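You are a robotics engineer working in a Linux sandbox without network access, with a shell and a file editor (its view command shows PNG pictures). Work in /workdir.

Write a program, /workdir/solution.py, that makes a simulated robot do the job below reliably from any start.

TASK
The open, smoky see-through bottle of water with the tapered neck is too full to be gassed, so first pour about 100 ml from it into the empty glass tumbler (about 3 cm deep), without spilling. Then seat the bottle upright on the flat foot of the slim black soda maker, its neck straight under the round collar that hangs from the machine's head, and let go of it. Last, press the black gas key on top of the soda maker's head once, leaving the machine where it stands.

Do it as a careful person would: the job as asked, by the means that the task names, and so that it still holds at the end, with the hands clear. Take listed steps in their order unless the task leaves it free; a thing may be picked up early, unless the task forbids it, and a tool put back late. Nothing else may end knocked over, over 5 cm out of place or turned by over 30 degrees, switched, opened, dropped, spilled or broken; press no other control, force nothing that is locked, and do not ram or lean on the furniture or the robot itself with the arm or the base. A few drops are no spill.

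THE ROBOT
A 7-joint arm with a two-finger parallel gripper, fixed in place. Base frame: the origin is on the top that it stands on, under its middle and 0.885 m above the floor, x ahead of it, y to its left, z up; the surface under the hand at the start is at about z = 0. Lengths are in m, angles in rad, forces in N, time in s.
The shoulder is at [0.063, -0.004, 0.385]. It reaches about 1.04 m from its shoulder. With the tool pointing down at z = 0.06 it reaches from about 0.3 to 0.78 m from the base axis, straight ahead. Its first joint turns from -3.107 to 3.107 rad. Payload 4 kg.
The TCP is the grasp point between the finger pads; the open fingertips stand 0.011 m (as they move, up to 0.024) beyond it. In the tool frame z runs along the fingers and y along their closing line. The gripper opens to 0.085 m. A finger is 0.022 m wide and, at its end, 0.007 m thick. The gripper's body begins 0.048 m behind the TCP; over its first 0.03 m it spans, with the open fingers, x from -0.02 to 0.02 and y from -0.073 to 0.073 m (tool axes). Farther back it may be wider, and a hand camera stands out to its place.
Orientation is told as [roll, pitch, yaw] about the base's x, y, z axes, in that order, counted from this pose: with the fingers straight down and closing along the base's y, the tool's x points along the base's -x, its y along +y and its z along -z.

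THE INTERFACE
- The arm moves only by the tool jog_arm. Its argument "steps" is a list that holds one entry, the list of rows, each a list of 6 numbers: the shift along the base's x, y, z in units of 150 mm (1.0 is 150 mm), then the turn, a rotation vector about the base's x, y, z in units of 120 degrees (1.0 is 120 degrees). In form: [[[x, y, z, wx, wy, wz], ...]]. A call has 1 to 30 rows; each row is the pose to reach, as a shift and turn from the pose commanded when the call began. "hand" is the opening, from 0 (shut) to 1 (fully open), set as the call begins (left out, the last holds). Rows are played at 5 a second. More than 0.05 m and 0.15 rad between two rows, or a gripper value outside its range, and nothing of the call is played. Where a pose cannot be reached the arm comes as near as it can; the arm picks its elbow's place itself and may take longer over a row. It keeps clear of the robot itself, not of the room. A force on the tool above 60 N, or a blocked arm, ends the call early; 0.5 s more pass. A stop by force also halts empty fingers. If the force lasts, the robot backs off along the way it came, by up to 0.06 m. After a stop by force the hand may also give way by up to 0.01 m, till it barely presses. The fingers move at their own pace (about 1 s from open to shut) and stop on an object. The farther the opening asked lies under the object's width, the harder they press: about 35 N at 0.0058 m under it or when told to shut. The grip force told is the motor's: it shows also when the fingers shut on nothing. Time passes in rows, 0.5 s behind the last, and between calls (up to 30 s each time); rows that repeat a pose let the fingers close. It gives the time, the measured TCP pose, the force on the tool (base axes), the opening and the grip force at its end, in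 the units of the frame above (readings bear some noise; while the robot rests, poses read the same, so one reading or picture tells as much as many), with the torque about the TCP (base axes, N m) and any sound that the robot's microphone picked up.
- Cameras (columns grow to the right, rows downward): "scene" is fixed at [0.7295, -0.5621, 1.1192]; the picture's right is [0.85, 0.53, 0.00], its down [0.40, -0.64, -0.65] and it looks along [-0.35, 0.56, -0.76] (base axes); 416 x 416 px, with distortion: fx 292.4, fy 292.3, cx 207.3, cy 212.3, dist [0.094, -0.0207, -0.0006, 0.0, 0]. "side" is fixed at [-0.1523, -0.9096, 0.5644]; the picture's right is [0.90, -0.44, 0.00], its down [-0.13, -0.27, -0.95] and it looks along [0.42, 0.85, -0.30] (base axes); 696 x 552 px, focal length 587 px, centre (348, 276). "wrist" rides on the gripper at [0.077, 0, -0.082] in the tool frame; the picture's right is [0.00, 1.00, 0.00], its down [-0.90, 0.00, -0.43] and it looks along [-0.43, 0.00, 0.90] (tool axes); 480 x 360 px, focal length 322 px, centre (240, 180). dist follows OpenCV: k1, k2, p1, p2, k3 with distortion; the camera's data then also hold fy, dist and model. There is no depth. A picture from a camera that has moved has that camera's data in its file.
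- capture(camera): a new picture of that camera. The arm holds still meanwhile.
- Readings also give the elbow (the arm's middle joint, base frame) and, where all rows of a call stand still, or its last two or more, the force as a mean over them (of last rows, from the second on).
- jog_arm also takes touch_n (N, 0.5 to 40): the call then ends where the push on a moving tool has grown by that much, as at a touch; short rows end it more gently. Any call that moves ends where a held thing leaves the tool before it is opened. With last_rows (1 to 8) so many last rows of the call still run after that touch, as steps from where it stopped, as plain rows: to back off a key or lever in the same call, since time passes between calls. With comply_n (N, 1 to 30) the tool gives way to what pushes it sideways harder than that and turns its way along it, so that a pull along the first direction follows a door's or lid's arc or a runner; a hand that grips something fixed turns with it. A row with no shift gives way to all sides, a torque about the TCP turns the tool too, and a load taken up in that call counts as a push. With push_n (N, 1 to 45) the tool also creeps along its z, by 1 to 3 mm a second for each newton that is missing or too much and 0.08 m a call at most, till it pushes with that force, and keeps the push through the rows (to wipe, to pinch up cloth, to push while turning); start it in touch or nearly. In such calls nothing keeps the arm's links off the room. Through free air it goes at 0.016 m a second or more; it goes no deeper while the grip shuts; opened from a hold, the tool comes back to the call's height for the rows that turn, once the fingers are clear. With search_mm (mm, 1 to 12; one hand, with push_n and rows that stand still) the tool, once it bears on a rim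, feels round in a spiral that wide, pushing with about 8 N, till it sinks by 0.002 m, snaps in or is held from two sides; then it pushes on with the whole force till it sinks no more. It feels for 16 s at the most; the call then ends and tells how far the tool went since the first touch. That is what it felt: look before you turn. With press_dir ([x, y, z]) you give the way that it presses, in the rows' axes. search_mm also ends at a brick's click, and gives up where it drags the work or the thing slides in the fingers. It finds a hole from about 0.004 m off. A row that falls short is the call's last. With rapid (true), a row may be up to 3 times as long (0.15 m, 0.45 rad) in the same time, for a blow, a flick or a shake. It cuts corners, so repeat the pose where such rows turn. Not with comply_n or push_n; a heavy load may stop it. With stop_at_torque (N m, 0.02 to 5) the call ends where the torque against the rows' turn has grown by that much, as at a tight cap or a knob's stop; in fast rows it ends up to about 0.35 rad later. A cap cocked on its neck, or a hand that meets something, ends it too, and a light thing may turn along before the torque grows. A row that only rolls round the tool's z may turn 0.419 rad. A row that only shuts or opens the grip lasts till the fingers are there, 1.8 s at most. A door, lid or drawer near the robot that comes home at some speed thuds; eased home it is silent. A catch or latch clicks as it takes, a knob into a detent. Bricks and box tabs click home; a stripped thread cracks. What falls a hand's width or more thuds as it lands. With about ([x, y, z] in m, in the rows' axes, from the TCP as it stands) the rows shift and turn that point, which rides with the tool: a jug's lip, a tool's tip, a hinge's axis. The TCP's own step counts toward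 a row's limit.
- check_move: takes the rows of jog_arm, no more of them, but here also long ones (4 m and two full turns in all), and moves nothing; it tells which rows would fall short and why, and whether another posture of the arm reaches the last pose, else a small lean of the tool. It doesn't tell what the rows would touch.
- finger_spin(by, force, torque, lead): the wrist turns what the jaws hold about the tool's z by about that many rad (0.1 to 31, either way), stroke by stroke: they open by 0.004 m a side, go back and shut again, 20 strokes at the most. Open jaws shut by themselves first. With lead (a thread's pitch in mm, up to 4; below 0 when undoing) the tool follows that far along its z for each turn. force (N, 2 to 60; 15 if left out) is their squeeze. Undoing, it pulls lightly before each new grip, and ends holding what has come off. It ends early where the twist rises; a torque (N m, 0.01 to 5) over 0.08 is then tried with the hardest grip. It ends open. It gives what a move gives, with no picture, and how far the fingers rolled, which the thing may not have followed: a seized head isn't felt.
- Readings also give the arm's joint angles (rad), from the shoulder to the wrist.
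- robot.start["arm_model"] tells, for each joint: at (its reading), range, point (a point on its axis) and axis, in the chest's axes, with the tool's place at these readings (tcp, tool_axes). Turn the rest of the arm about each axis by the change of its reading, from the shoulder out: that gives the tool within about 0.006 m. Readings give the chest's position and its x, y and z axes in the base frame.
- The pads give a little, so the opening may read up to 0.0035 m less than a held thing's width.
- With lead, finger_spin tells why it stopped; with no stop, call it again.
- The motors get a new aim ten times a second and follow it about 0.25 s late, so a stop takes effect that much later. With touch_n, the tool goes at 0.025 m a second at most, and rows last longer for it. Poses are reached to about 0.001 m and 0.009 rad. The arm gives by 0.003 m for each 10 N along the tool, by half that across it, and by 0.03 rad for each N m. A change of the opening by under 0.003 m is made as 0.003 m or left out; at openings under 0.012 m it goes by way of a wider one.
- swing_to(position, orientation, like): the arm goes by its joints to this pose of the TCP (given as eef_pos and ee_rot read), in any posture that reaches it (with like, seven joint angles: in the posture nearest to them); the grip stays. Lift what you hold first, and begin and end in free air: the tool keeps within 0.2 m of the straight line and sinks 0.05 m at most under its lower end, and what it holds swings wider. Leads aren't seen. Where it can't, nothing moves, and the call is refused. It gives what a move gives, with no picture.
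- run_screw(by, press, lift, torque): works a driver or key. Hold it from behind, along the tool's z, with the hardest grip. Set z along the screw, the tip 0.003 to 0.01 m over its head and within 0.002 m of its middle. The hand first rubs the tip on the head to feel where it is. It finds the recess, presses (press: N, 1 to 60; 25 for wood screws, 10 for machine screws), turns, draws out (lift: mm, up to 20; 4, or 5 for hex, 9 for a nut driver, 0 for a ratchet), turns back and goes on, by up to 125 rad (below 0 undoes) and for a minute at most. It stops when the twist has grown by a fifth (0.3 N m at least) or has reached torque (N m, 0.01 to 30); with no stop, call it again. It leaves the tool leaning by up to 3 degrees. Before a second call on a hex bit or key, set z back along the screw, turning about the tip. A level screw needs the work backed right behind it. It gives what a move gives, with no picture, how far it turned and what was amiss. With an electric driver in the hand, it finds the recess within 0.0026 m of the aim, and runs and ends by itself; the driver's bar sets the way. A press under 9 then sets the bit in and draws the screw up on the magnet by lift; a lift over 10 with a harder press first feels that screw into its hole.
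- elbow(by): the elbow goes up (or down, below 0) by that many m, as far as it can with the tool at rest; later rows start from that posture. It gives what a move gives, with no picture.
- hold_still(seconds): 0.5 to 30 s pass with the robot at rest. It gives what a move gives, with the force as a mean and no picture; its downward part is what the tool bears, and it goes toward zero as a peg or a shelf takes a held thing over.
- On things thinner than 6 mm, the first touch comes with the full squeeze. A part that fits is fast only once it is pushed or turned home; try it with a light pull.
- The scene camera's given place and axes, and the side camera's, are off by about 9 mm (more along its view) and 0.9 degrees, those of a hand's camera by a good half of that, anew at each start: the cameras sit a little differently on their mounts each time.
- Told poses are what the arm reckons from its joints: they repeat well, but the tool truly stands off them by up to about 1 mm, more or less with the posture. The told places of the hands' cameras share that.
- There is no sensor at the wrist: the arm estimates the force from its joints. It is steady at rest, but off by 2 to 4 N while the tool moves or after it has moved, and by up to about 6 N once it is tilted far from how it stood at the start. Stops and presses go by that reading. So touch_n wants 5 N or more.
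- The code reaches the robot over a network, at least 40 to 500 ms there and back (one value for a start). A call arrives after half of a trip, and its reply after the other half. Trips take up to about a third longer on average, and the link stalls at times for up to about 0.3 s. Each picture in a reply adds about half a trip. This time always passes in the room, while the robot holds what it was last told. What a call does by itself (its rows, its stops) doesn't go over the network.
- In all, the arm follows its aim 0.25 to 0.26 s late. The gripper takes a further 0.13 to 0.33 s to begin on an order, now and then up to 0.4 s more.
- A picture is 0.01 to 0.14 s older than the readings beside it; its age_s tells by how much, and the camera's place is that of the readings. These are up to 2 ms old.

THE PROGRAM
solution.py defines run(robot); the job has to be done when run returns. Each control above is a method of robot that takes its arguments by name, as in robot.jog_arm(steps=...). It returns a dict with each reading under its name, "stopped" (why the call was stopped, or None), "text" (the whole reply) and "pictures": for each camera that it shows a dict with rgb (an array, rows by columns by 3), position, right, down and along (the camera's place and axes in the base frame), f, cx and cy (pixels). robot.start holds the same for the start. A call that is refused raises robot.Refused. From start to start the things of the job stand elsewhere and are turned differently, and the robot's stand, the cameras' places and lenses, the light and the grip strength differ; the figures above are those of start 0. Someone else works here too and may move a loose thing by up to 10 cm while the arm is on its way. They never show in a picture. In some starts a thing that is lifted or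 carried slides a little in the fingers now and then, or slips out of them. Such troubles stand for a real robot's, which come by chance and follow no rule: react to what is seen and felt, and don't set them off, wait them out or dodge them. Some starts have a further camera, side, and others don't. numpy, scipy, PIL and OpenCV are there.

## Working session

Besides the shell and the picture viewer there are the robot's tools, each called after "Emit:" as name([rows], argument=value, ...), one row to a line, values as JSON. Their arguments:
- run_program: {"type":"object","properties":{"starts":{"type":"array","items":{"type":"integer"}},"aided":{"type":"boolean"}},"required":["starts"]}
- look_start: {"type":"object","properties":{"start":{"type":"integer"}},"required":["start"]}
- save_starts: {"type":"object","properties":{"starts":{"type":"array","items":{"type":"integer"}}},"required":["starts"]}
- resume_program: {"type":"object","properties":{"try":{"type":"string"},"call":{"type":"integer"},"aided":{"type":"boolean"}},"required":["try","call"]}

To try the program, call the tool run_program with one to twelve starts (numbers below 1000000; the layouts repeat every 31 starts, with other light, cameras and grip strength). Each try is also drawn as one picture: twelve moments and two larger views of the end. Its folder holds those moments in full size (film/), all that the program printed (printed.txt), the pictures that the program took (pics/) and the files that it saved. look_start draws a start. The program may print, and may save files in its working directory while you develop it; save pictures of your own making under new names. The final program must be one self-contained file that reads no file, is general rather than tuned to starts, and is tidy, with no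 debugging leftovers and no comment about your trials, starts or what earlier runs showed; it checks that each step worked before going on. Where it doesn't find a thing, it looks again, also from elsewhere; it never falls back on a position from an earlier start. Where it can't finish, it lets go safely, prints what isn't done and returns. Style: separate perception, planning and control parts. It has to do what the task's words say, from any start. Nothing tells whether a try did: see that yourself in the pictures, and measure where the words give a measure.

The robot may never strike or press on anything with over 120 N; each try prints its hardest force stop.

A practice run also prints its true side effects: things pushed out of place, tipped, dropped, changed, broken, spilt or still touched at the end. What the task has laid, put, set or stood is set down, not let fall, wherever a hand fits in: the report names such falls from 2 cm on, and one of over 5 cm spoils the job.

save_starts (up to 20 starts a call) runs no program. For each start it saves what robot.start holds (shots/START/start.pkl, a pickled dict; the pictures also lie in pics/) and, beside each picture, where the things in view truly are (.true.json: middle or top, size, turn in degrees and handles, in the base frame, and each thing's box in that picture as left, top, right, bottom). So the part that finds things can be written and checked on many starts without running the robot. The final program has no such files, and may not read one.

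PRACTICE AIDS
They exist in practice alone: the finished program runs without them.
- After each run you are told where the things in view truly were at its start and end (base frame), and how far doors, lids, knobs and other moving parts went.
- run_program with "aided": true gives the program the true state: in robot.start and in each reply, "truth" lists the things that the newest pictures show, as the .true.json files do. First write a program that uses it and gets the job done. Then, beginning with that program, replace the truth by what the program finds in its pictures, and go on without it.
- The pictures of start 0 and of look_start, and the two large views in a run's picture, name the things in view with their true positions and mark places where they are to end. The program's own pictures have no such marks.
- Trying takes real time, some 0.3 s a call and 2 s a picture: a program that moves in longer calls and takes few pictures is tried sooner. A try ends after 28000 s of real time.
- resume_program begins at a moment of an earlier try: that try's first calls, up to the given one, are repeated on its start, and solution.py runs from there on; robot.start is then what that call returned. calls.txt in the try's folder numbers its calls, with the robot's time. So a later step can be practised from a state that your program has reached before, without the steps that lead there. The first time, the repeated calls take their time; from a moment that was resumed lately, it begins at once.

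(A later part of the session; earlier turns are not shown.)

```bash
cd /workdir && wc -l src/*.py && cat src/a_head.py src/d_plan.py
```

```text
   67 src/a_head.py
  124 src/b_shapes.py
  300 src/c_see.py
  128 src/c_see2.py
  107 src/c_see3.py
  478 src/d_plan.py
   80 src/e_motion.py
  194 src/f_look.py
  354 src/g_job.py
 1832 total
"""Pour about 100 ml from the soda bottle into the tumbler, seat the bottle in
the soda maker and press its gas key.

Parts: shapes (sizes of the things), perception (pictures to places and water
level), planning (places to collision-free motions) and control (the job).
Lengths are in m, angles in rad, volumes in ml.
"""
import contextlib
import copy
import itertools
import warnings
from dataclasses import astuple, dataclass, field, replace

import cv2
import numpy as np
from scipy import ndimage
from scipy.optimize import brentq, least_squares
from scipy.spatial.transform import Rotation, Slerp

rad = np.radians
UP = np.array([0.0, 0.0, 1.0])
TOOL_DOWN = np.diag([-1.0, 1.0, -1.0])


class Trouble(Exception):
    """A step did not work out."""


def unit(v):
    return v / np.maximum(np.linalg.norm(v, axis=-1, keepdims=True), 1e-12)


def wrap(angle):
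    return (angle + np.pi) % (2 * np.pi) - np.pi


def turn(rotvec):
    return Rotation.from_rotvec(rotvec).as_matrix()


def rotvec_of(matrix):
    return Rotation.from_matrix(matrix).as_rotvec()


def heading(azimuth):
    """Level unit vectors."""
    return np.stack([np.cos(azimuth), np.sin(azimuth), np.zeros_like(azimuth, float)], -1)


def on_table(xy, z=0.0):
    return np.array([xy[0], xy[1], z])


def placed(points, pose):
    """Points of a thing's own frame in the base frame; pose is (x, y, yaw)."""
    return np.asarray(points, float) @ turn(pose[2] * UP).T + on_table(pose)


def tool_axes(azimuth, pitch, roll=0.0):
    """Tool axes with the fingers toward azimuth, pitched down, the camera on top at roll 0."""
    azimuth, pitch, roll = np.broadcast_arrays(azimuth, pitch, roll)
    ahead, c, s = heading(azimuth), np.cos(pitch)[..., None], np.sin(pitch)[..., None]
    z, top = c * ahead - s * UP, s * ahead + c * UP
    x = np.cos(roll)[..., None] * top + np.sin(roll)[..., None] * np.cross(z, top)
    return np.stack([x, np.cross(z, x), z], -1)


# ---------------------------------------------------------------------------
# Planning
# ---------------------------------------------------------------------------

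CEILING = 1.05


class Arm:
    """Kinematics, for many postures at once."""

    def __init__(self, start):
        model, chest = start["arm_model"], np.array(start["chest position"])
        self.at = np.array(model["at"])
        self.low, self.high = np.array(model["range"]).T
        self.points = np.array(model["point"]) + chest
        self.axes = unit(np.array(model["axis"]))
        self.tcp = np.array(model["tcp"]) + chest
        self.tool = turn(rotvec_of(np.array(model["tool_axes"]).T))
        self.cross = np.cross(np.eye(3), self.axes[:, None])

    def forward(self, q):
        """The TCP, the tool's axes, and a point and the direction of each joint's axis."""
        change = np.atleast_2d(q) - self.at
        count = len(change)
        rot, shift = np.tile(np.eye(3), (count, 1, 1)), np.zeros((count, 3))
        points, axes = np.empty((count, 7, 3)), np.empty((count, 7, 3))
        for i, cross in enumerate(self.cross):
            points[:, i], axes[:, i] = rot @ self.points[i] + shift, rot @ self.axes[i]
            angle = change[:, i, None, None]
            rot = rot @ (np.eye(3) + np.sin(angle) * cross + (1 - np.cos(angle)) * (cross @ cross))
            shift = points[:, i] - rot @ self.points[i]
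        return rot @ self.tcp + shift, rot @ self.tool, points, axes

    def follow(self, q, position, axes, rounds=3):
        """Reaches poses by the least joint motion, as the robot's own jog does."""
        q = np.atleast_2d(q)
        for _ in range(rounds):
            tcp, tool, points, joints = self.forward(q)
            jacobian = np.concatenate([np.cross(joints, tcp[:, None] - points), joints], 2)
            error = np.concatenate([position - tcp, rotvec_of(axes @ tool.transpose(0, 2, 1))], 1)
            gram = jacobian.transpose(0, 2, 1) @ jacobian + 1e-4 * np.eye(6)
            step = (jacobian @ np.linalg.solve(gram, error[..., None]))[..., 0]
            q = q + step * np.minimum(1.0, 0.5 / (np.abs(step).max(1, keepdims=True) + 1e-9))
        return q, np.linalg.norm(error, axis=1) < 2e-3

    def solve(self, position, axes, rng, tries):
        """Postures for each of the poses, and the number of the pose that each one reaches."""
        which = np.repeat(np.arange(len(position)), tries)
        wrist = position[which] - 0.31 * axes[which, :, 2]
        seeds = rng.normal([0, 0.7, 0, 1.7, 0, 0, 0], [0, 0.4, 0.9, 0.3, 1.0, 0.9, 1.0], (len(which), 7))
        seeds[:, 0] = np.arctan2(wrist[:, 1], wrist[:, 0] - self.points[0, 0]) + 0.7 * seeds[:, 2]
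        q, reached = self.follow(seeds, position[which], axes[which], rounds=18)
        q = wrap(q)
        good = reached & (self.room(q) > 0.12)
        return q[good], which[good]

    def room(self, q):
        """How far the joints are from their ends; the straight elbow counts as one."""
        ends = np.minimum(q - self.low, self.high - q)
        return np.minimum(ends.min(-1), q[..., 3] - 0.25)


def distance_to(solids, points):
    """Signed distance from each point to the nearest of the solids."""
    x, y, z = (points[..., i].astype(np.float32) for i in range(3))
    nearest = np.full(x.shape, 9.0, np.float32)
    for cx, cy, yaw, half_x, half_y, rounding, bottom, top in np.array(solids, np.float32).reshape(-1, 8):
        dx, dy = x - cx, y - cy
        a = np.abs(dx * np.cos(yaw) + dy * np.sin(yaw)) - half_x
        b = np.abs(dy * np.cos(yaw) - dx * np.sin(yaw)) - half_y
        level = np.hypot(np.maximum(a, 0), np.maximum(b, 0)) + np.minimum(np.maximum(a, b), 0) - rounding
        height = np.maximum(bottom - z, z - top)
        outside = np.hypot(np.maximum(level, 0), np.maximum(height, 0))
        nearest = np.minimum(nearest, outside + np.minimum(np.maximum(level, height), 0))
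    return nearest


@dataclass
class Space:
    """What a motion has to keep clear of.

    The hand is meant to come close to the `taken` solids and its load to the `served` ones;
    the `ground` solids count for the load alone.
    """
    arm: Arm
    solids: list
    opening: float = FULL_OPENING
    load: np.ndarray = field(default_factory=lambda: np.zeros((0, 4)))
    taken: list = field(default_factory=list)
    served: list = field(default_factory=list)
    ground: list = field(default_factory=list)

    def gaps(self, q):
        """The least gaps of the hand, the load and the arm's two links (0.015 m less), and the hand's height."""
        tcp, tool, points, _ = self.arm.forward(q)
        shoulder, upper_arm = points[:, 1, None], (points[:, 3] - points[:, 1])[:, None]
        fixed, gaps, heights = self.solids + STAND_SOLIDS, [], []
        for balls, solids in ((hand_balls(self.opening), self.served), (self.load, self.ground)):
            centres = tcp[:, None] + balls[:, :3] @ tool.transpose(0, 2, 1)
            share = np.clip(((centres - shoulder) * upper_arm).sum(2) / (upper_arm ** 2).sum(2), 0, 1)
            gap = np.min([distance_to(fixed + BASE_COLUMN + solids, centres), CEILING - centres[..., 2],
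                          np.linalg.norm(centres - shoulder - share[..., None] * upper_arm, axis=2) - 0.062], 0)
            gaps.append((gap - balls[:, 3]).min(1, initial=1.0))
            heights.append((centres[..., 2] - balls[:, 3]).min(1, initial=1.0))
        for a, b, balls, own in ((1, 3, UPPER_ARM, []), (3, 5, FOREARM, BASE_COLUMN)):
            share, radius = np.array(balls).T
            centres = points[:, a, None] + share[:, None] * (points[:, b] - points[:, a])[:, None]
            gap = np.minimum(distance_to(fixed + self.taken + self.served + own, centres), centres[..., 2])
            gaps.append((gap - radius).min(1) - 0.015)
        return np.array(gaps + heights[:1])

    def clearance(self, q):
        return self.gaps(q).min(0)

    def track(self, q, position, axes, least=0.008):
        """Follows paths (n, steps) from n postures. Gives the last postures and each path's risk."""
        q, alive, worst = q.copy(), np.arange(len(q)), np.zeros((6, len(q)))
        risk = np.full(len(q), np.inf)
        least = np.minimum(least, self.gaps(q) - 0.002) if len(q) else least
        for step in range(position.shape[1]):
            if not len(alive):
                break
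            before = q[alive]
            q[alive], reached = self.arm.follow(before, position[alive, step], axes[alive, step])
            gaps, room = self.gaps(q[alive]), self.arm.room(q[alive])
            now = np.vstack([np.exp(-gaps / 0.015), np.exp(-room / 0.12) * 3]) * 4
            worst[:, alive] = np.maximum(worst[:, alive], now) + now / position.shape[1]
            smooth = np.abs(q[alive] - before).max(1) < 0.45
            alive = alive[reached & smooth & (gaps > least[:, alive]).all(0) & (room > 0.1)]
        risk[alive] = worst[:, alive].sum(0)
        return q, risk


def joint_line(a, b, step=0.04):
    return np.linspace(a, b, int(np.abs(b - a).max() / step) + 2)


def line_check(space, start, goal):
    """A test for straight joint motions on the way from start to goal.

    They keep clear of the solids and above the tumbler's height; near their ends, as far as these do.
    """
    ends = space.gaps(np.array([start, goal])) - 0.004
    margins = np.array([0.035, 0.035, 0.025, 0.025, TUMBLER_HEIGHT + 0.015])[:, None]

    def free(a, b):
        line = joint_line(a, b)
        near_ends = [ends[:, k, None] + 0.04 * np.abs(line - end).max(1) for k, end in enumerate((start, goal))]
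        return bool((space.gaps(line) > np.minimum(margins, np.minimum(*near_ends))).all())
    return free


def joint_route(space, start, goal, rng):
    """Postures that lead from start to goal by straight, free joint motions, or None."""
    free = line_check(space, start, goal)

    def grow(tree, toward, reach):
        nearest = int(np.argmin([np.linalg.norm(node - toward) for node, _ in tree]))
        way = toward - tree[nearest][0]
        node = tree[nearest][0] + way * min(1.0, reach / (np.linalg.norm(way) + 1e-9))
        if not free(tree[nearest][0], node):
            return None
        tree.append((node, nearest))
        return node

    def branch(tree):
        nodes, index = [], len(tree) - 1
        while index is not None:
            nodes.append(tree[index][0])
            index = tree[index][1]
        return nodes

    if free(start, goal):
        return [start, goal]
    trees = [[(start, None)], [(goal, None)]]
    for round_ in range(900):
        one, other = trees[round_ % 2], trees[1 - round_ % 2]
        sample = start + rng.random() * (goal - start) + rng.normal(0, 0.25 + round_ / 500, 7)
        node = grow(one, np.clip(sample, space.arm.low + 0.4, space.arm.high - 0.15), 0.7)
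        if node is not None and grow(other, node, np.inf) is not None:
            break
    else:
        return None
    route = branch(trees[0])[::-1] + branch(trees[1])[1:]
    for _ in range(80):
        dense = np.vstack([joint_line(a, b, 0.2)[:-1] for a, b in zip(route, route[1:])] + [goal])
        corners = [k for k, q in enumerate(dense) if any(np.array_equal(q, node) for node in route)]
        i, j = np.sort(rng.choice(len(dense), 2, replace=False))
        if any(i < k < j for k in corners) and free(dense[i], dense[j]):
            route = [dense[k] for k in sorted({i, j, *corners}) if not i < k < j]
    return route


def swing_stops(arm, route):
    """Cuts a route into swings so short that the robot takes each one straight."""
    def pieces(a, b):
        tcp = arm.forward(np.linspace(a, b, 9))[0]
        bow = np.linalg.norm(tcp - np.linspace(tcp[0], tcp[-1], 9), axis=1).max()
        sag = min(tcp[0, 2], tcp[-1, 2]) - tcp[:, 2].min()
        if bow < 0.08 and sag < 0.02 and np.abs(b - a).max() < 1.6:
            return [b]
        return pieces(a, (a + b) / 2) + pieces((a + b) / 2, b)
    return [stop for a, b in zip(route, route[1:]) for stop in pieces(a, b)]


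def way_up(space, q, height):
    """The posture straight above q with the TCP at that height, or as near to it as is free; None if there is none."""
    tcp, tool = (part[0] for part in space.arm.forward(q)[:2])
    lifts = (height - tcp[2]) * np.array([1.0, 0.7, 0.4])
    position = tcp + lifts[:, None, None] * np.linspace(0, 1, 8)[:, None] * UP
    tops, risks = space.track(np.tile(q, (3, 1)), position, np.tile(tool, (3, 8, 1, 1)))
    free = np.isfinite(risks) & (lifts > 0.02)
    return tops[np.argmax(free)] if free.any() else None


def camera_poses(target, azimuths, dips, distances):
    """Tool poses from which the hand's camera looks at the target."""
    azimuth, dip, distance = np.array(list(itertools.product(azimuths, dips, distances))).T
    axes = tool_axes(azimuth, dip - CAMERA_DIP)
    return target - distance[:, None] * tool_axes(azimuth, dip)[..., 2] - axes @ CAMERA_PLACE, axes


def route_to_any(space, start, position, axes, rng, cost=0.0, margin=0.03):
    """A route to the handiest of these tool poses, and that pose's number."""
    q, which = space.arm.solve(position, axes, rng, max(6, 200 // len(position)))
    near, reached = space.arm.follow(np.tile(start, (len(position), 1)), position, axes, rounds=25)
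    reached &= space.arm.room(near) > 0.12
    q, which = np.vstack([q, near[reached]]), np.r_[which, np.flatnonzero(reached)]
    if len(q):
        gap = space.clearance(q)
        price = (np.broadcast_to(cost, len(position))[which] + 0.15 * np.linalg.norm(q - start, axis=1)
                 + 0.1 * np.abs(q[:, [2, 4, 6]]).sum(1) - 10 * np.minimum(gap, 0.07)
                 - 2 * np.minimum(space.arm.room(q), 0.35))
        choice = []
        for k in np.argsort(price):
            if gap[k] > margin and len(choice) < 8 and all(np.abs(q[k] - q[other]).max() > 0.25 for other in choice):
                choice.append(k)
        straight = [k for k in choice
                    if price[k] < price[choice[0]] + 0.5 and line_check(space, start, q[k])(start, q[k])]
        for k in straight + choice[:3]:
            route = joint_route(space, start, q[k], rng)
            if route is not None:
                return route, which[k]
    raise Trouble("no free way to that pose")


# Handling the bottle. A place is (x, y, height of its base, azimuth of the hand).

CARRY_HEIGHT = 0.015
APPROACH = 0.11
POUR_DISTANCE = 0.12
SEAT_RUN = 0.115
RELEASE_OPENING = 0.081


@dataclass(frozen=True)
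class Grip:
    """A hold on the upright bottle: the TCP's height on it, the hand's pitch, and how far its axis lies ahead."""
    height: float
    pitch: float
    ahead: float

    def poses(self, places):
        azimuth = places[..., 3]
        return places[..., :3] + self.height * UP - self.ahead * heading(azimuth), tool_axes(azimuth, self.pitch)

    def frame(self, tcp, tool):
        """The middle of the held bottle's base, and its axes."""
        axes = tool @ tool_axes(0.0, self.pitch).T
        return tcp + axes @ [self.ahead, 0.0, -self.height], axes

    def place(self, tcp, tool):
        base, axes = self.frame(tcp, tool)
        return np.r_[base, np.arctan2(axes[1, 0], axes[0, 0])]

    def shifted(self, shift):
        return Grip(self.height - shift[2], np.clip(self.pitch - shift[3], rad(8), rad(30)), self.ahead + shift[0])

    def space(self, arm, scene, *served):
        """The space for the hand with the bottle in it."""
        z = np.array([0.02, 0.05, 0.08, 0.11, 0.135, 0.16, 0.185, 0.21])
        centres = np.c_[np.full(len(z), self.ahead), np.zeros(len(z)), z - self.height] @ tool_axes(0.0, self.pitch)
        return Space(arm, scene.solids_but("bottle", *served), RELEASE_OPENING,
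                     np.c_[centres, bottle_radius(z) + 0.003], served=scene.solids(*served),
                     ground=[] if served else unfit_ground(scene.station))


POURING_GRIP = Grip(0.083, rad(13), 0.003)  # at the tilted bottle's centre of mass
CARRYING_GRIP = Grip(0.1, rad(18), 0.003)  # keeps the wrist above the tumbler
SEATING_GRIP = Grip(0.1, rad(18), 0.007)  # keeps the knuckles short of the canister


def backed_off(places, distances):
    """For each place, the places that lie so far back along the hand's azimuth."""
    back = np.pad(heading(places[..., 3]), [(0, 0)] * (places.ndim - 1) + [(0, 1)])
    return places[..., None, :] - np.asarray(distances)[:, None] * back[..., None, :]


def at_height(places, z):
    return places * [1, 1, 0, 1] + [0, 0, z, 0]


@dataclass
class Starts:
    """Ways to take the bottle: postures before and at the grasp, the lifted bottle's places, their risks."""
    before: np.ndarray
    holding: np.ndarray
    places: np.ndarray
    risks: np.ndarray


@dataclass
class Goals:
    """Places to carry the bottle to in a grip, and the tool's path that follows at each through its own space."""
    grip: Grip
    places: np.ndarray
    costs: np.ndarray
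    position: np.ndarray
    axes: np.ndarray
    space: Space
    least: float = 0.008
    risks: np.ndarray = None

    def rated(self, rng):
        """The goals with the least risk of each one's path in any posture."""
        q, which = self.space.arm.solve(self.position[:, 0], self.axes[:, 0], rng, max(6, 600 // len(self.places)))
        free = self.space.clearance(q) > self.least
        risks = np.full(len(self.places), np.inf)
        np.minimum.at(risks, which[free], self.follow(q[free], which[free]))
        return replace(self, risks=risks)

    def follow(self, q, which):
        return self.space.track(q, self.position[which], self.axes[which], self.least)[1]


@dataclass
class Carry:
    """The posture before the grasp (None: as the arm stands), the grip, and the places to carry the bottle through."""
    before: np.ndarray
    grip: Grip
    places: np.ndarray
    cost: float

    @property
    def span(self):
        return np.linalg.norm(np.ptp(self.places[:, :2], axis=0))


def grasp_starts(arm, scene, grip, q, rng, azimuth=None):
    """All ways to take the standing bottle; with an azimuth, only the way on from posture q."""
    anew = azimuth is None
    azimuth = np.arange(-np.pi, np.pi, rad(5)) if anew else np.array([azimuth])
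    places = np.c_[np.tile(on_table(scene.bottle), (len(azimuth), 1)), azimuth]
    position, axes = grip.poses(backed_off(places, np.linspace(APPROACH, 0.0, 6)))
    space = Space(arm, scene.solids_but("bottle"), taken=scene.solids("bottle"))
    before, which = arm.solve(position[:, 0], axes[:, 0], rng, 24) if anew else (q[None], np.array([0]))
    if anew:
        free = space.clearance(before) > 0.012
        before, which = before[free], which[free]
    holding, risks = space.track(before, position[which], axes[which], least=0.005)
    risks += 0.15 * np.linalg.norm(before - q, axis=1)
    good = np.isfinite(risks)
    return Starts(before[good], holding[good], at_height(places[which[good]], CARRY_HEIGHT), risks[good])


def plan_carry(space, starts, goals, rng, samples=900):
    """The least risky way from one of the starts to one of the goals, low over the table; None if there is none."""
    if not len(starts.places) or not np.isfinite(goals.risks).any():
        return None
    ways = goals.places - starts.places[:, None]
    ways[..., 3] = wrap(ways[..., 3])
    prior = (starts.risks[:, None] + goals.risks + goals.costs + 0.7 * np.abs(ways[..., 3])
             + 2 * np.linalg.norm(ways[..., :2], axis=2)).ravel()
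    best, share = None, np.linspace(0.0, 1.0, 33)[:, None]
    for warmth in (0.5, 1.2, 3.0, 6.0):
        weight = np.exp((prior.min() - prior) / warmth)
        start, goal = np.divmod(rng.choice(len(prior), samples, p=weight / weight.sum()), len(goals.places))
        bows = rng.normal(0, [0.1, 0.1, 0.0, 0.35], (2, samples, 4)) * rng.uniform(-0.3, 1.5, (samples, 1)).clip(0)
        places = (starts.places[start, None] + share * ways[start, goal][:, None]
                  + np.sin(np.pi * share) * bows[0][:, None] + 0.3 * np.sin(2 * np.pi * share) * bows[1][:, None])
        q, costs = space.track(starts.holding[start], *goals.grip.poses(places))
        on = np.flatnonzero(np.isfinite(costs))
        costs[on] += goals.follow(q[on], goal[on])
        costs += (starts.risks[start] + goals.costs[goal]
                  + np.linalg.norm(np.diff(places, axis=1) * [4, 4, 4, 0.8], axis=2).sum(1))
        k = int(np.argmin(costs))
        if np.isfinite(costs[k]) and (best is None or costs[k] < best.cost):
            best = Carry(starts.before[start[k]], goals.grip, places[k], costs[k])
        if best is not None and best.cost < prior.min() + 2.5 + 2 * warmth:
            break
    return best


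def staging_goals(arm, scene, goals, rng, count=400):
    """Places at or near the handiest of the goals, where the bottle can stand to be taken anew from any side."""
    total = goals.risks + goals.costs
    weight = (1 + total - total.min()) ** -2.0
    which = rng.choice(len(total), count, p=weight / weight.sum())
    offsets = rng.normal(0, 1, (count, 2)) * rng.choice([0.0, 0.0, 0.04, 0.12], (count, 1))
    turns = rng.uniform(-np.pi, np.pi, count) * np.sqrt(rng.random(count))
    places = goals.places[which] + np.c_[offsets, np.zeros(count), turns]
    return Goals(CARRYING_GRIP, places, total[which] + 40 * np.linalg.norm(offsets, axis=1) + 0.5 * np.abs(turns),
                 *CARRYING_GRIP.poses(backed_off(at_height(places, 0.0), np.linspace(0.0, APPROACH, 5))),
                 Space(arm, scene.solids_but("bottle"))).rated(rng)


# Pouring.

def water_volume(level):
    z = np.linspace(BOTTLE_WALL, level, 200)
    return 1e6 * np.pi * np.mean((bottle_radius(z) - BOTTLE_WALL) ** 2) * np.ptp(z)


def kept_volume(tilt):
    """What stays in the bottle at this tilt."""
    z = np.linspace(BOTTLE_WALL, BOTTLE_HEIGHT, 400)
    radius = bottle_radius(z) - BOTTLE_WALL
    shore = np.clip((radius[-1] - (BOTTLE_HEIGHT - z) / np.tan(tilt)) / radius, -1, 1)
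    return 1e6 * np.mean(radius ** 2 * (np.arccos(shore) - shore * np.sqrt(1 - shore ** 2))) * np.ptp(z)


def tilt_keeping(volume):
    return brentq(lambda tilt: kept_volume(tilt) - np.clip(volume, 200, 640), rad(5), rad(95))


def pour_poses(grip, places, tumbler, tilts):
    """The tool's poses while the bottle tilts from its places till its lip is over the tumbler."""
    ahead, tilts = unit((on_table(tumbler) - places[:, :3]) * [1, 1, 0])[:, None], np.asarray(tilts)
    spin = turn((np.cross(UP, ahead) * tilts[:, None]).reshape(-1, 3)).reshape(len(places), -1, 3, 3)
    share = np.sin(np.pi / 2 * np.minimum(tilts / rad(55), 1.0))[:, None]
    upright_lip = places[:, None, :3] + NECK_RADIUS * ahead + BOTTLE_HEIGHT * UP
    lip = (1 - share) * upright_lip + share * (on_table(tumbler) + 0.004 * ahead)
    over_table = CARRY_HEIGHT + BOTTLE_HEIGHT * np.cos(tilts) + (BODY_RADIUS - NECK_RADIUS) * np.sin(tilts)
    lip[..., 2] = np.maximum(over_table, TUMBLER_HEIGHT + 0.022 + 0.055 * np.cos(tilts))
    tcp, tool = grip.poses(places)
    return lip + (spin @ (tcp[:, None] - upright_lip)[..., None])[..., 0], spin @ tool[:, None]


def pour_goals(arm, scene, rng):
    """Places beside the tumbler. Best is to tilt sideways, so that the bottle lies on the lower finger."""
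    sides = rad([-90, -75, -60, -45, -30, 30, 45, 60, 75, 90])
    toward, side = np.array(list(itertools.product(np.arange(-np.pi, np.pi, rad(7.5)), sides))).T
    places = np.c_[on_table(scene.tumbler, CARRY_HEIGHT) - POUR_DISTANCE * heading(toward), toward - side]
    moves = (POURING_GRIP.poses(backed_off(at_height(places, 0.0), np.linspace(APPROACH, 0.0, 4))),
             pour_poses(POURING_GRIP, places, scene.tumbler, rad(np.arange(0, 88, 6.2))))
    standing = distance_to(unfit_ground(scene.station), places[:, :3]) > BODY_RADIUS + 0.015
    return Goals(POURING_GRIP, places, np.where(standing, 6 * (np.pi / 2 - np.abs(side)), np.inf),
                 *(np.concatenate(parts, 1) for parts in zip(*moves)),
                 POURING_GRIP.space(arm, scene, "tumbler")).rated(rng)


# Seating the bottle and pressing the key.

def seat_places(maker, azimuth, runs):
    """Places so far short of the seat: high enough for the foot's edge, then low enough for the collar."""
    places = on_table(maker) - np.asarray(runs)[:, None] * heading(maker[2])
    places[:, 2] = FOOT_TOP + np.interp(runs, [0.05, 0.08], [0.004, 0.009])
    return np.c_[places, np.full(len(places), azimuth)]


def seat_goals(arm, scene, rng):
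    """Places before the soda maker's foot, from which the hand passes best between the machine's neighbours."""
    ways = np.array([seat_places(scene.maker, azimuth, np.linspace(SEAT_RUN, 0.0, 12))
                     for azimuth in scene.maker[2] + rad(np.arange(-4.0, 16.0, 0.5))])
    position, axes = SEATING_GRIP.poses(ways)
    balls = hand_balls(RELEASE_OPENING)
    centres = position[:, -1, None] + balls[:, :3] @ axes[:, -1].transpose(0, 2, 1)
    gaps = np.minimum((distance_to(scene.solids_but("bottle"), centres) - balls[:, 3]).min(1), 0.01)
    return Goals(SEATING_GRIP, at_height(ways[:, 0], CARRY_HEIGHT), 3000 * (gaps.max() - gaps), position, axes,
                 SEATING_GRIP.space(arm, scene, "maker"), max(gaps.max() - 0.003, -0.006)).rated(rng)


def key_poses(maker, heights):
    """Tool poses (n, heights) whose shut fingertips' lowest edge lies so high over the gas key, and their costs."""
    azimuth, pitch = np.array(list(itertools.product(maker[2] + rad(np.arange(-10, 91, 10)),
                                                     rad([30, 40, 50, 60, 70])))).T
    axes = np.repeat(tool_axes(azimuth, pitch)[:, None], len(heights), 1)
    return placed(KEY_TOP, maker) + np.asarray(heights)[:, None] * UP - axes @ SHUT_TIP, axes, np.abs(pitch - rad(55))
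```

```bash
cd /workdir && cat src/g_job.py
```

```text
# ---------------------------------------------------------------------------
# Control: handling the bottle
# ---------------------------------------------------------------------------

OVER_BOTTLE = 0.25  # the TCP's height at which the hand clears the bottle's neck
MOST_SHIFT = 0.008  # of the bottle, for a plan to hold


class Setback(Trouble):
    """The bottle has to be set down and taken anew."""


class Handler:
    """Takes, carries and sets down the bottle."""

    def __init__(self, robot):
        self.rng = np.random.default_rng(0)
        self.driver = Driver(robot)
        self.arm = self.driver.arm
        self.looker = Looker(self.driver, self.rng)
        self.facing = False  # whether the open hand stands before the bottle and has seen it
        self.meant_grip = self.grip = None

    @property
    def scene(self):
        return self.looker.scene

    @property
    def place(self):
        return self.grip.place(self.driver.tcp, self.driver.axes)

    @property
    def azimuth(self):
        return np.arctan2(self.driver.axes[1, 2], self.driver.axes[0, 2])

    @property
    def holding(self):
        return self.grip is not None and self.driver.opening > 2 * BODY_RADIUS - 0.012

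    def standing_place(self, azimuth):
        return np.r_[self.scene.bottle, self.scene.ground(self.scene.bottle), azimuth]

    def rise(self, height=OVER_BOTTLE):
        """Lifts the empty hand straight up toward that height, as far as the way is free."""
        driver, self.facing = self.driver, False
        top = way_up(Space(self.arm, self.scene.solids_but(), driver.opening), driver.q, height)
        if top is not None:
            lift = np.ptp(self.arm.forward(np.array([driver.q, top]))[0][:, 2])
            if driver.glide(driver.tcp + lift * UP, driver.axes):
                raise Trouble("the empty hand met something")

    def look_ahead(self):
        """Checks the bottle's and the tumbler's places from here, and tells whether they hold. If not, seeks them."""
        looker, view = self.looker, self.looker.view()
        seen = looker.locate_bottle(view)
        looker.check_tumbler(view, self.standing_place(0.0)[:3], np.eye(3))
        if seen and not looker.tumbler_doubted:
            return True
        self.rise()
        if not seen:
            looker.find_bottle()
        if looker.tumbler_doubted:
            looker.find_tumbler()
        return False

    def come_before(self, posture):
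        """Swings the open hand over that posture before the bottle, looks, comes down to it and looks again."""
        driver, bottle = self.driver, self.scene.bottle
        self.rise()
        space = Space(self.arm, self.scene.solids_but())
        top = way_up(space, posture, OVER_BOTTLE)
        route = joint_route(space, driver.q, posture if top is None else top, self.rng)
        if route is None:
            return
        driver.swing(route)
        if top is not None:
            if not self.look_ahead() or np.linalg.norm(self.scene.bottle - bottle) > MOST_SHIFT:
                return
            position, axes = self.arm.forward(posture)[:2]
            if driver.glide(position + 0.025 * UP, axes) or driver.glide(position, axes, speed=0.025, touch_n=9.0):
                self.looker.tumbler_doubted = True
        self.facing = self.look_ahead()

    def plan(self, goals):
        """The best carry to one of the goals, if possible from where the hand is; None if there is none."""
        def carry_from(azimuth):
            starts = grasp_starts(self.arm, self.scene, goals.grip, self.driver.q, self.rng, azimuth)
            return plan_carry(goals.grip.space(self.arm, self.scene), starts, goals, self.rng)

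        best, here = carry_from(None), carry_from(self.azimuth) if self.facing else None
        if here is not None and (best is None or here.cost < best.cost + 2.0):
            return replace(here, before=None)
        return best

    def face_bottle(self, carry):
        """Brings the hand before the bottle. Tells whether the carry still fits what is seen from there."""
        if carry.before is not None:
            self.come_before(carry.before)
        shift = self.scene.bottle - carry.places[0, :2]
        carry.places[:, :2] += np.linspace(1, 0, len(carry.places))[:, None] * shift
        return self.facing and np.linalg.norm(shift) < MOST_SHIFT

    def line_up(self, make_goals, longest=np.inf):
        """Moves the bottle till an easy carry leads to one of the goals. Gives that carry, with the hand ready."""
        staged = 0
        for _ in range(14):
            goals = make_goals(self.arm, self.scene, self.rng)
            least = (goals.risks + goals.costs).min()
            if not np.isfinite(least):
                continue
            carry = self.plan(goals)
            last = carry is not None and (staged > 1 or carry.span < longest and carry.cost < least + 12)
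            if not last:
                carry = self.plan(staging_goals(self.arm, self.scene, goals, self.rng)) or carry
            if carry is None or not self.face_bottle(carry):
                continue
            if last:
                return carry
            with contextlib.suppress(Setback):
                self.carry(carry)
                staged += 1
            self.set_down()
            self.facing = self.look_ahead()
        raise Trouble("there is no free way for the bottle")

    def move(self, position, axes, **options):
        """Moves the held bottle through the tool's poses."""
        stop = self.driver.glide(position, axes, **options)
        if not self.holding:
            raise Setback("the bottle left the fingers")
        if stop:
            raise Setback(f"the bottle's motion was stopped ({stop})")

    def check_grip(self, most):
        """Follows up how the bottle lies in the fingers; it may slide down by `most`. Tells whether it has shifted."""
        shift = self.looker.held_shift(self.grip)
        if shift is None:
            raise Setback("the bottle is not seen in the fingers")
        shift = np.where(np.abs(shift) > [0.0025, np.inf, 0.0025, rad(3), np.inf], shift, 0.0)
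        self.grip = self.grip.shifted(shift)
        if (np.abs(np.subtract(astuple(self.grip), astuple(self.meant_grip))) > [most, rad(7), 0.006]).any():
            raise Setback("the bottle slid in the fingers")
        if self.looker.tumbler_doubted:
            raise Setback("the tumbler is not in its place")
        return shift.any()

    def move_checked(self, places, most, **options):
        """Carries the bottle through the places, and makes up at the last one for its shift in the fingers."""
        for _ in range(4):
            self.move(*self.grip.poses(places), **options)
            if not self.check_grip(most):
                return
            places, options = places[-1:], dict(options, speed=0.05)
        raise Setback("the bottle keeps sliding")

    def grasp(self, grip, azimuth):
        """Takes the bottle from before it, after a last look from close by."""
        driver, place = self.driver, self.standing_place(azimuth)
        self.facing, self.meant_grip = False, grip
        if (driver.glide(*grip.poses(backed_off(place, [APPROACH - 0.01, 0.065])))
                or not self.looker.locate_bottle(self.looker.view())
                or np.linalg.norm(self.scene.bottle - place[:2]) > MOST_SHIFT
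                or driver.glide(*grip.poses(backed_off(self.standing_place(azimuth), [0.05, 0.0])), speed=0.05)):
            raise Setback("the bottle is not where it was")
        driver.set_opening(0.0)
        self.grip = grip
        if abs(driver.opening - 2 * BODY_RADIUS) > 0.007:
            raise Setback("the fingers did not close on the bottle")

    def carry(self, carry, most=0.018):
        """Takes the bottle and carries it, with a look at the grip after each stretch."""
        self.grasp(carry.grip, carry.places[0, 3])
        way = np.r_[0, np.cumsum(np.linalg.norm(np.diff(carry.places, axis=0) * [1, 1, 1, 0.2], axis=1))]
        stretch = np.ceil(way / (way[-1] + 1e-9) * np.ceil(way[-1] / 0.2))
        for part in np.unique(stretch):
            self.move_checked(carry.places[stretch == part], most)

    def lower(self):
        """Lowers the held bottle till it touches."""
        driver, place = self.driver, self.place
        ground = self.scene.ground(place)
        if place[2] > ground + 0.005:
            driver.glide(*self.grip.poses(at_height(place, ground + 0.004)[None]), speed=0.025, touch_n=8.0)
        slid = max(self.grip.height - self.meant_grip.height, 0.0)
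        for depth in (0.006, 0.014 + slid):
            if not self.holding or driver.glide(*self.grip.poses(at_height(place, ground - depth)[None]),
                                                speed=0.012, touch_n=6.0):
                return

    def set_down(self):
        """Stands the bottle down if it is in hand, lets go and backs off."""
        driver = self.driver
        if self.holding:
            self.lower()
        if self.grip is not None:
            self.scene.bottle = self.place[:2]
        place = self.standing_place(self.azimuth)
        if self.holding:
            driver.set_opening(RELEASE_OPENING if place[2] else FULL_OPENING)
        self.grip = None
        position, axes = self.meant_grip.poses(backed_off(place, [APPROACH]))
        run = max((driver.tcp - position[0]) @ heading(place[3]) - 0.045, 0.0)
        if driver.glide(np.vstack([driver.tcp - run * heading(place[3]), position]),
                        np.array([driver.axes, axes[0]]), speed=0.07):
            raise Trouble("the hand was stopped as it left the bottle")
        if driver.opening < FULL_OPENING - 0.002:
            driver.set_opening(FULL_OPENING)


# ---------------------------------------------------------------------------
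# Control: the job
# ---------------------------------------------------------------------------

POUR_ML, POUR_SHORT_ML = 100.0, 14.0
POUR_HEAD = rad(2.05)  # the tilt that keeps the water running over the lip
CHECK_TILT = rad(56)
SEAT_TOLERANCE = 0.006


class Job(Handler):
    """The task's steps; each one raises Trouble if it did not work."""

    def find(self):
        self.looker.find_all()

    @property
    def tilted(self):
        return np.arccos(np.clip(self.grip.frame(self.driver.tcp, self.driver.axes)[1][2, 2], -1, 1))

    def tilt(self, place, end, **options):
        tilts = np.linspace(self.tilted, end, int(abs(end - self.tilted) / rad(3)) + 2)[1:]
        position, axes = pour_poses(self.grip, place[None], self.scene.tumbler, tilts)
        self.move(position[0], axes[0], **options)

    def pour_out(self, place, tilt):
        """Tilts the bottle over the tumbler, lets it run and stands it upright again."""
        dry = min(CHECK_TILT, tilt - rad(15))
        try:
            self.tilt(place, dry)
            self.check_grip(0.028)
            self.tilt(place, tilt - rad(9), spin=0.3)
            self.looker.forget_water()
            self.tilt(place, tilt - rad(0.7), spin=0.06)
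            self.tilt(place, tilt, spin=0.03)
            self.driver.wait(5.0)
        finally:
            if self.tilted > dry + rad(2):
                self.tilt(place, dry)
                with contextlib.suppress(Setback):
                    self.check_grip(np.inf)
            self.tilt(place, 0.0)

    def pour(self):
        """Pours by the tilt at which the right amount stays in the bottle, and measures that amount afterwards."""
        looker, rest, tilt = self.looker, None, None
        for attempt in range(14):
            carry = self.line_up(pour_goals, longest=0.1)
            if rest is None:
                rest = water_volume(looker.level) - POUR_ML
                tilt = tilt_keeping(rest) + POUR_HEAD
            poured = False
            with contextlib.suppress(Setback):
                self.carry(carry, 0.008 if attempt < 3 else 0.02)
                self.pour_out(carry.places[-1], tilt)
                poured = True
            self.set_down()
            self.facing = self.look_ahead()
            excess = water_volume(looker.level) - rest - POUR_SHORT_ML
            if excess < 0:
                return
            if poured:
                tilt += min(tilt_keeping(rest) - tilt_keeping(rest + excess), rad(2))
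        raise Trouble("too little water came out")

    def slide_in(self, azimuth, runs):
        """Brings the bottle over the foot by stages; backs out with it if that fails before it is well on."""
        maker = self.scene.maker
        try:
            for place in seat_places(maker, azimuth, runs):
                self.move_checked(place[None], 0.028, speed=0.025, touch_n=12.0)
        except Setback:
            run = (on_table(maker) - self.place[:3]) @ heading(maker[2])
            if self.holding and run > 0.02:
                self.move(*self.grip.poses(seat_places(maker, azimuth, np.linspace(run, SEAT_RUN, 5))), speed=0.04)
            raise

    def seat(self):
        scene, looker, before_seat = self.scene, self.looker, None
        self.rise()
        looker.find_maker()
        for _ in range(10):
            if scene.ground(scene.bottle) and not self.facing:
                self.come_before(before_seat)
                continue
            with contextlib.suppress(Setback):
                if scene.ground(scene.bottle):
                    self.driver.set_opening(RELEASE_OPENING)
                    self.grasp(SEATING_GRIP, self.azimuth)
                    self.slide_in(self.azimuth, [0.0])
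                else:
                    carry = self.line_up(seat_goals)
                    self.carry(carry)
                    self.slide_in(carry.places[-1, 3], [SEAT_RUN, 0.08, 0.05, 0.0])
            self.set_down()
            before_seat = self.driver.q
            self.facing = self.look_ahead()
            if scene.ground(scene.bottle) and not (self.facing and looker.maker_in_place(looker.view())):
                self.rise()
                looker.find_maker()
            if np.linalg.norm(scene.bottle - scene.maker[:2]) < SEAT_TOLERANCE:
                return
        raise Trouble("the bottle did not come to stand under the collar")

    def press_down(self):
        """Presses with the shut fingertips where the key should be, till it clicks. Tells whether it did."""
        driver = self.driver
        self.rise(KEY_TOP[2] + 0.08)
        driver.set_opening(0.0)
        position, axes, cost = key_poses(self.scene.maker, [0.05, 0.01, -0.015, -0.024])
        route, k = route_to_any(Space(self.arm, self.scene.solids_but(), 0.0), driver.q, position[:, 0], axes[:, 0],
                                self.rng, cost, margin=0.02)
        driver.swing(route)
        driver.glide(position[k, 1], axes[k, 1], speed=0.05)
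        clicks = driver.clicks
        for deeper, force in ((2, 26.0), (3, 12.0)):
            if driver.clicks == clicks:
                driver.glide(position[k, deeper], axes[k, deeper], speed=0.012, touch_n=force)
        driver.glide(position[k, 0], axes[k, 0], speed=0.06)
        self.rise(KEY_TOP[2] + 0.18)
        return driver.clicks > clicks

    def press_key(self):
        if self.press_down():
            return
        before = self.scene.maker
        self.driver.set_opening(FULL_OPENING)
        self.looker.find_maker()
        if np.linalg.norm(self.scene.maker[:2] - before[:2]) < 0.005 or not self.press_down():
            raise Trouble("the key was not heard to click")


def run(robot):
    job = Job(robot)
    steps = [("finding the things", job.find), ("pouring the water", job.pour),
             ("seating the bottle", job.seat), ("pressing the gas key", job.press_key)]
    for done, (_, step) in enumerate(steps):
        try:
            step()
        except Trouble as trouble:
            print(f"Not done: {', '.join(name for name, _ in steps[done:])} ({trouble}).")
            with contextlib.suppress(Trouble):
                if job.grip is not None:
                    job.set_down()
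            return
```

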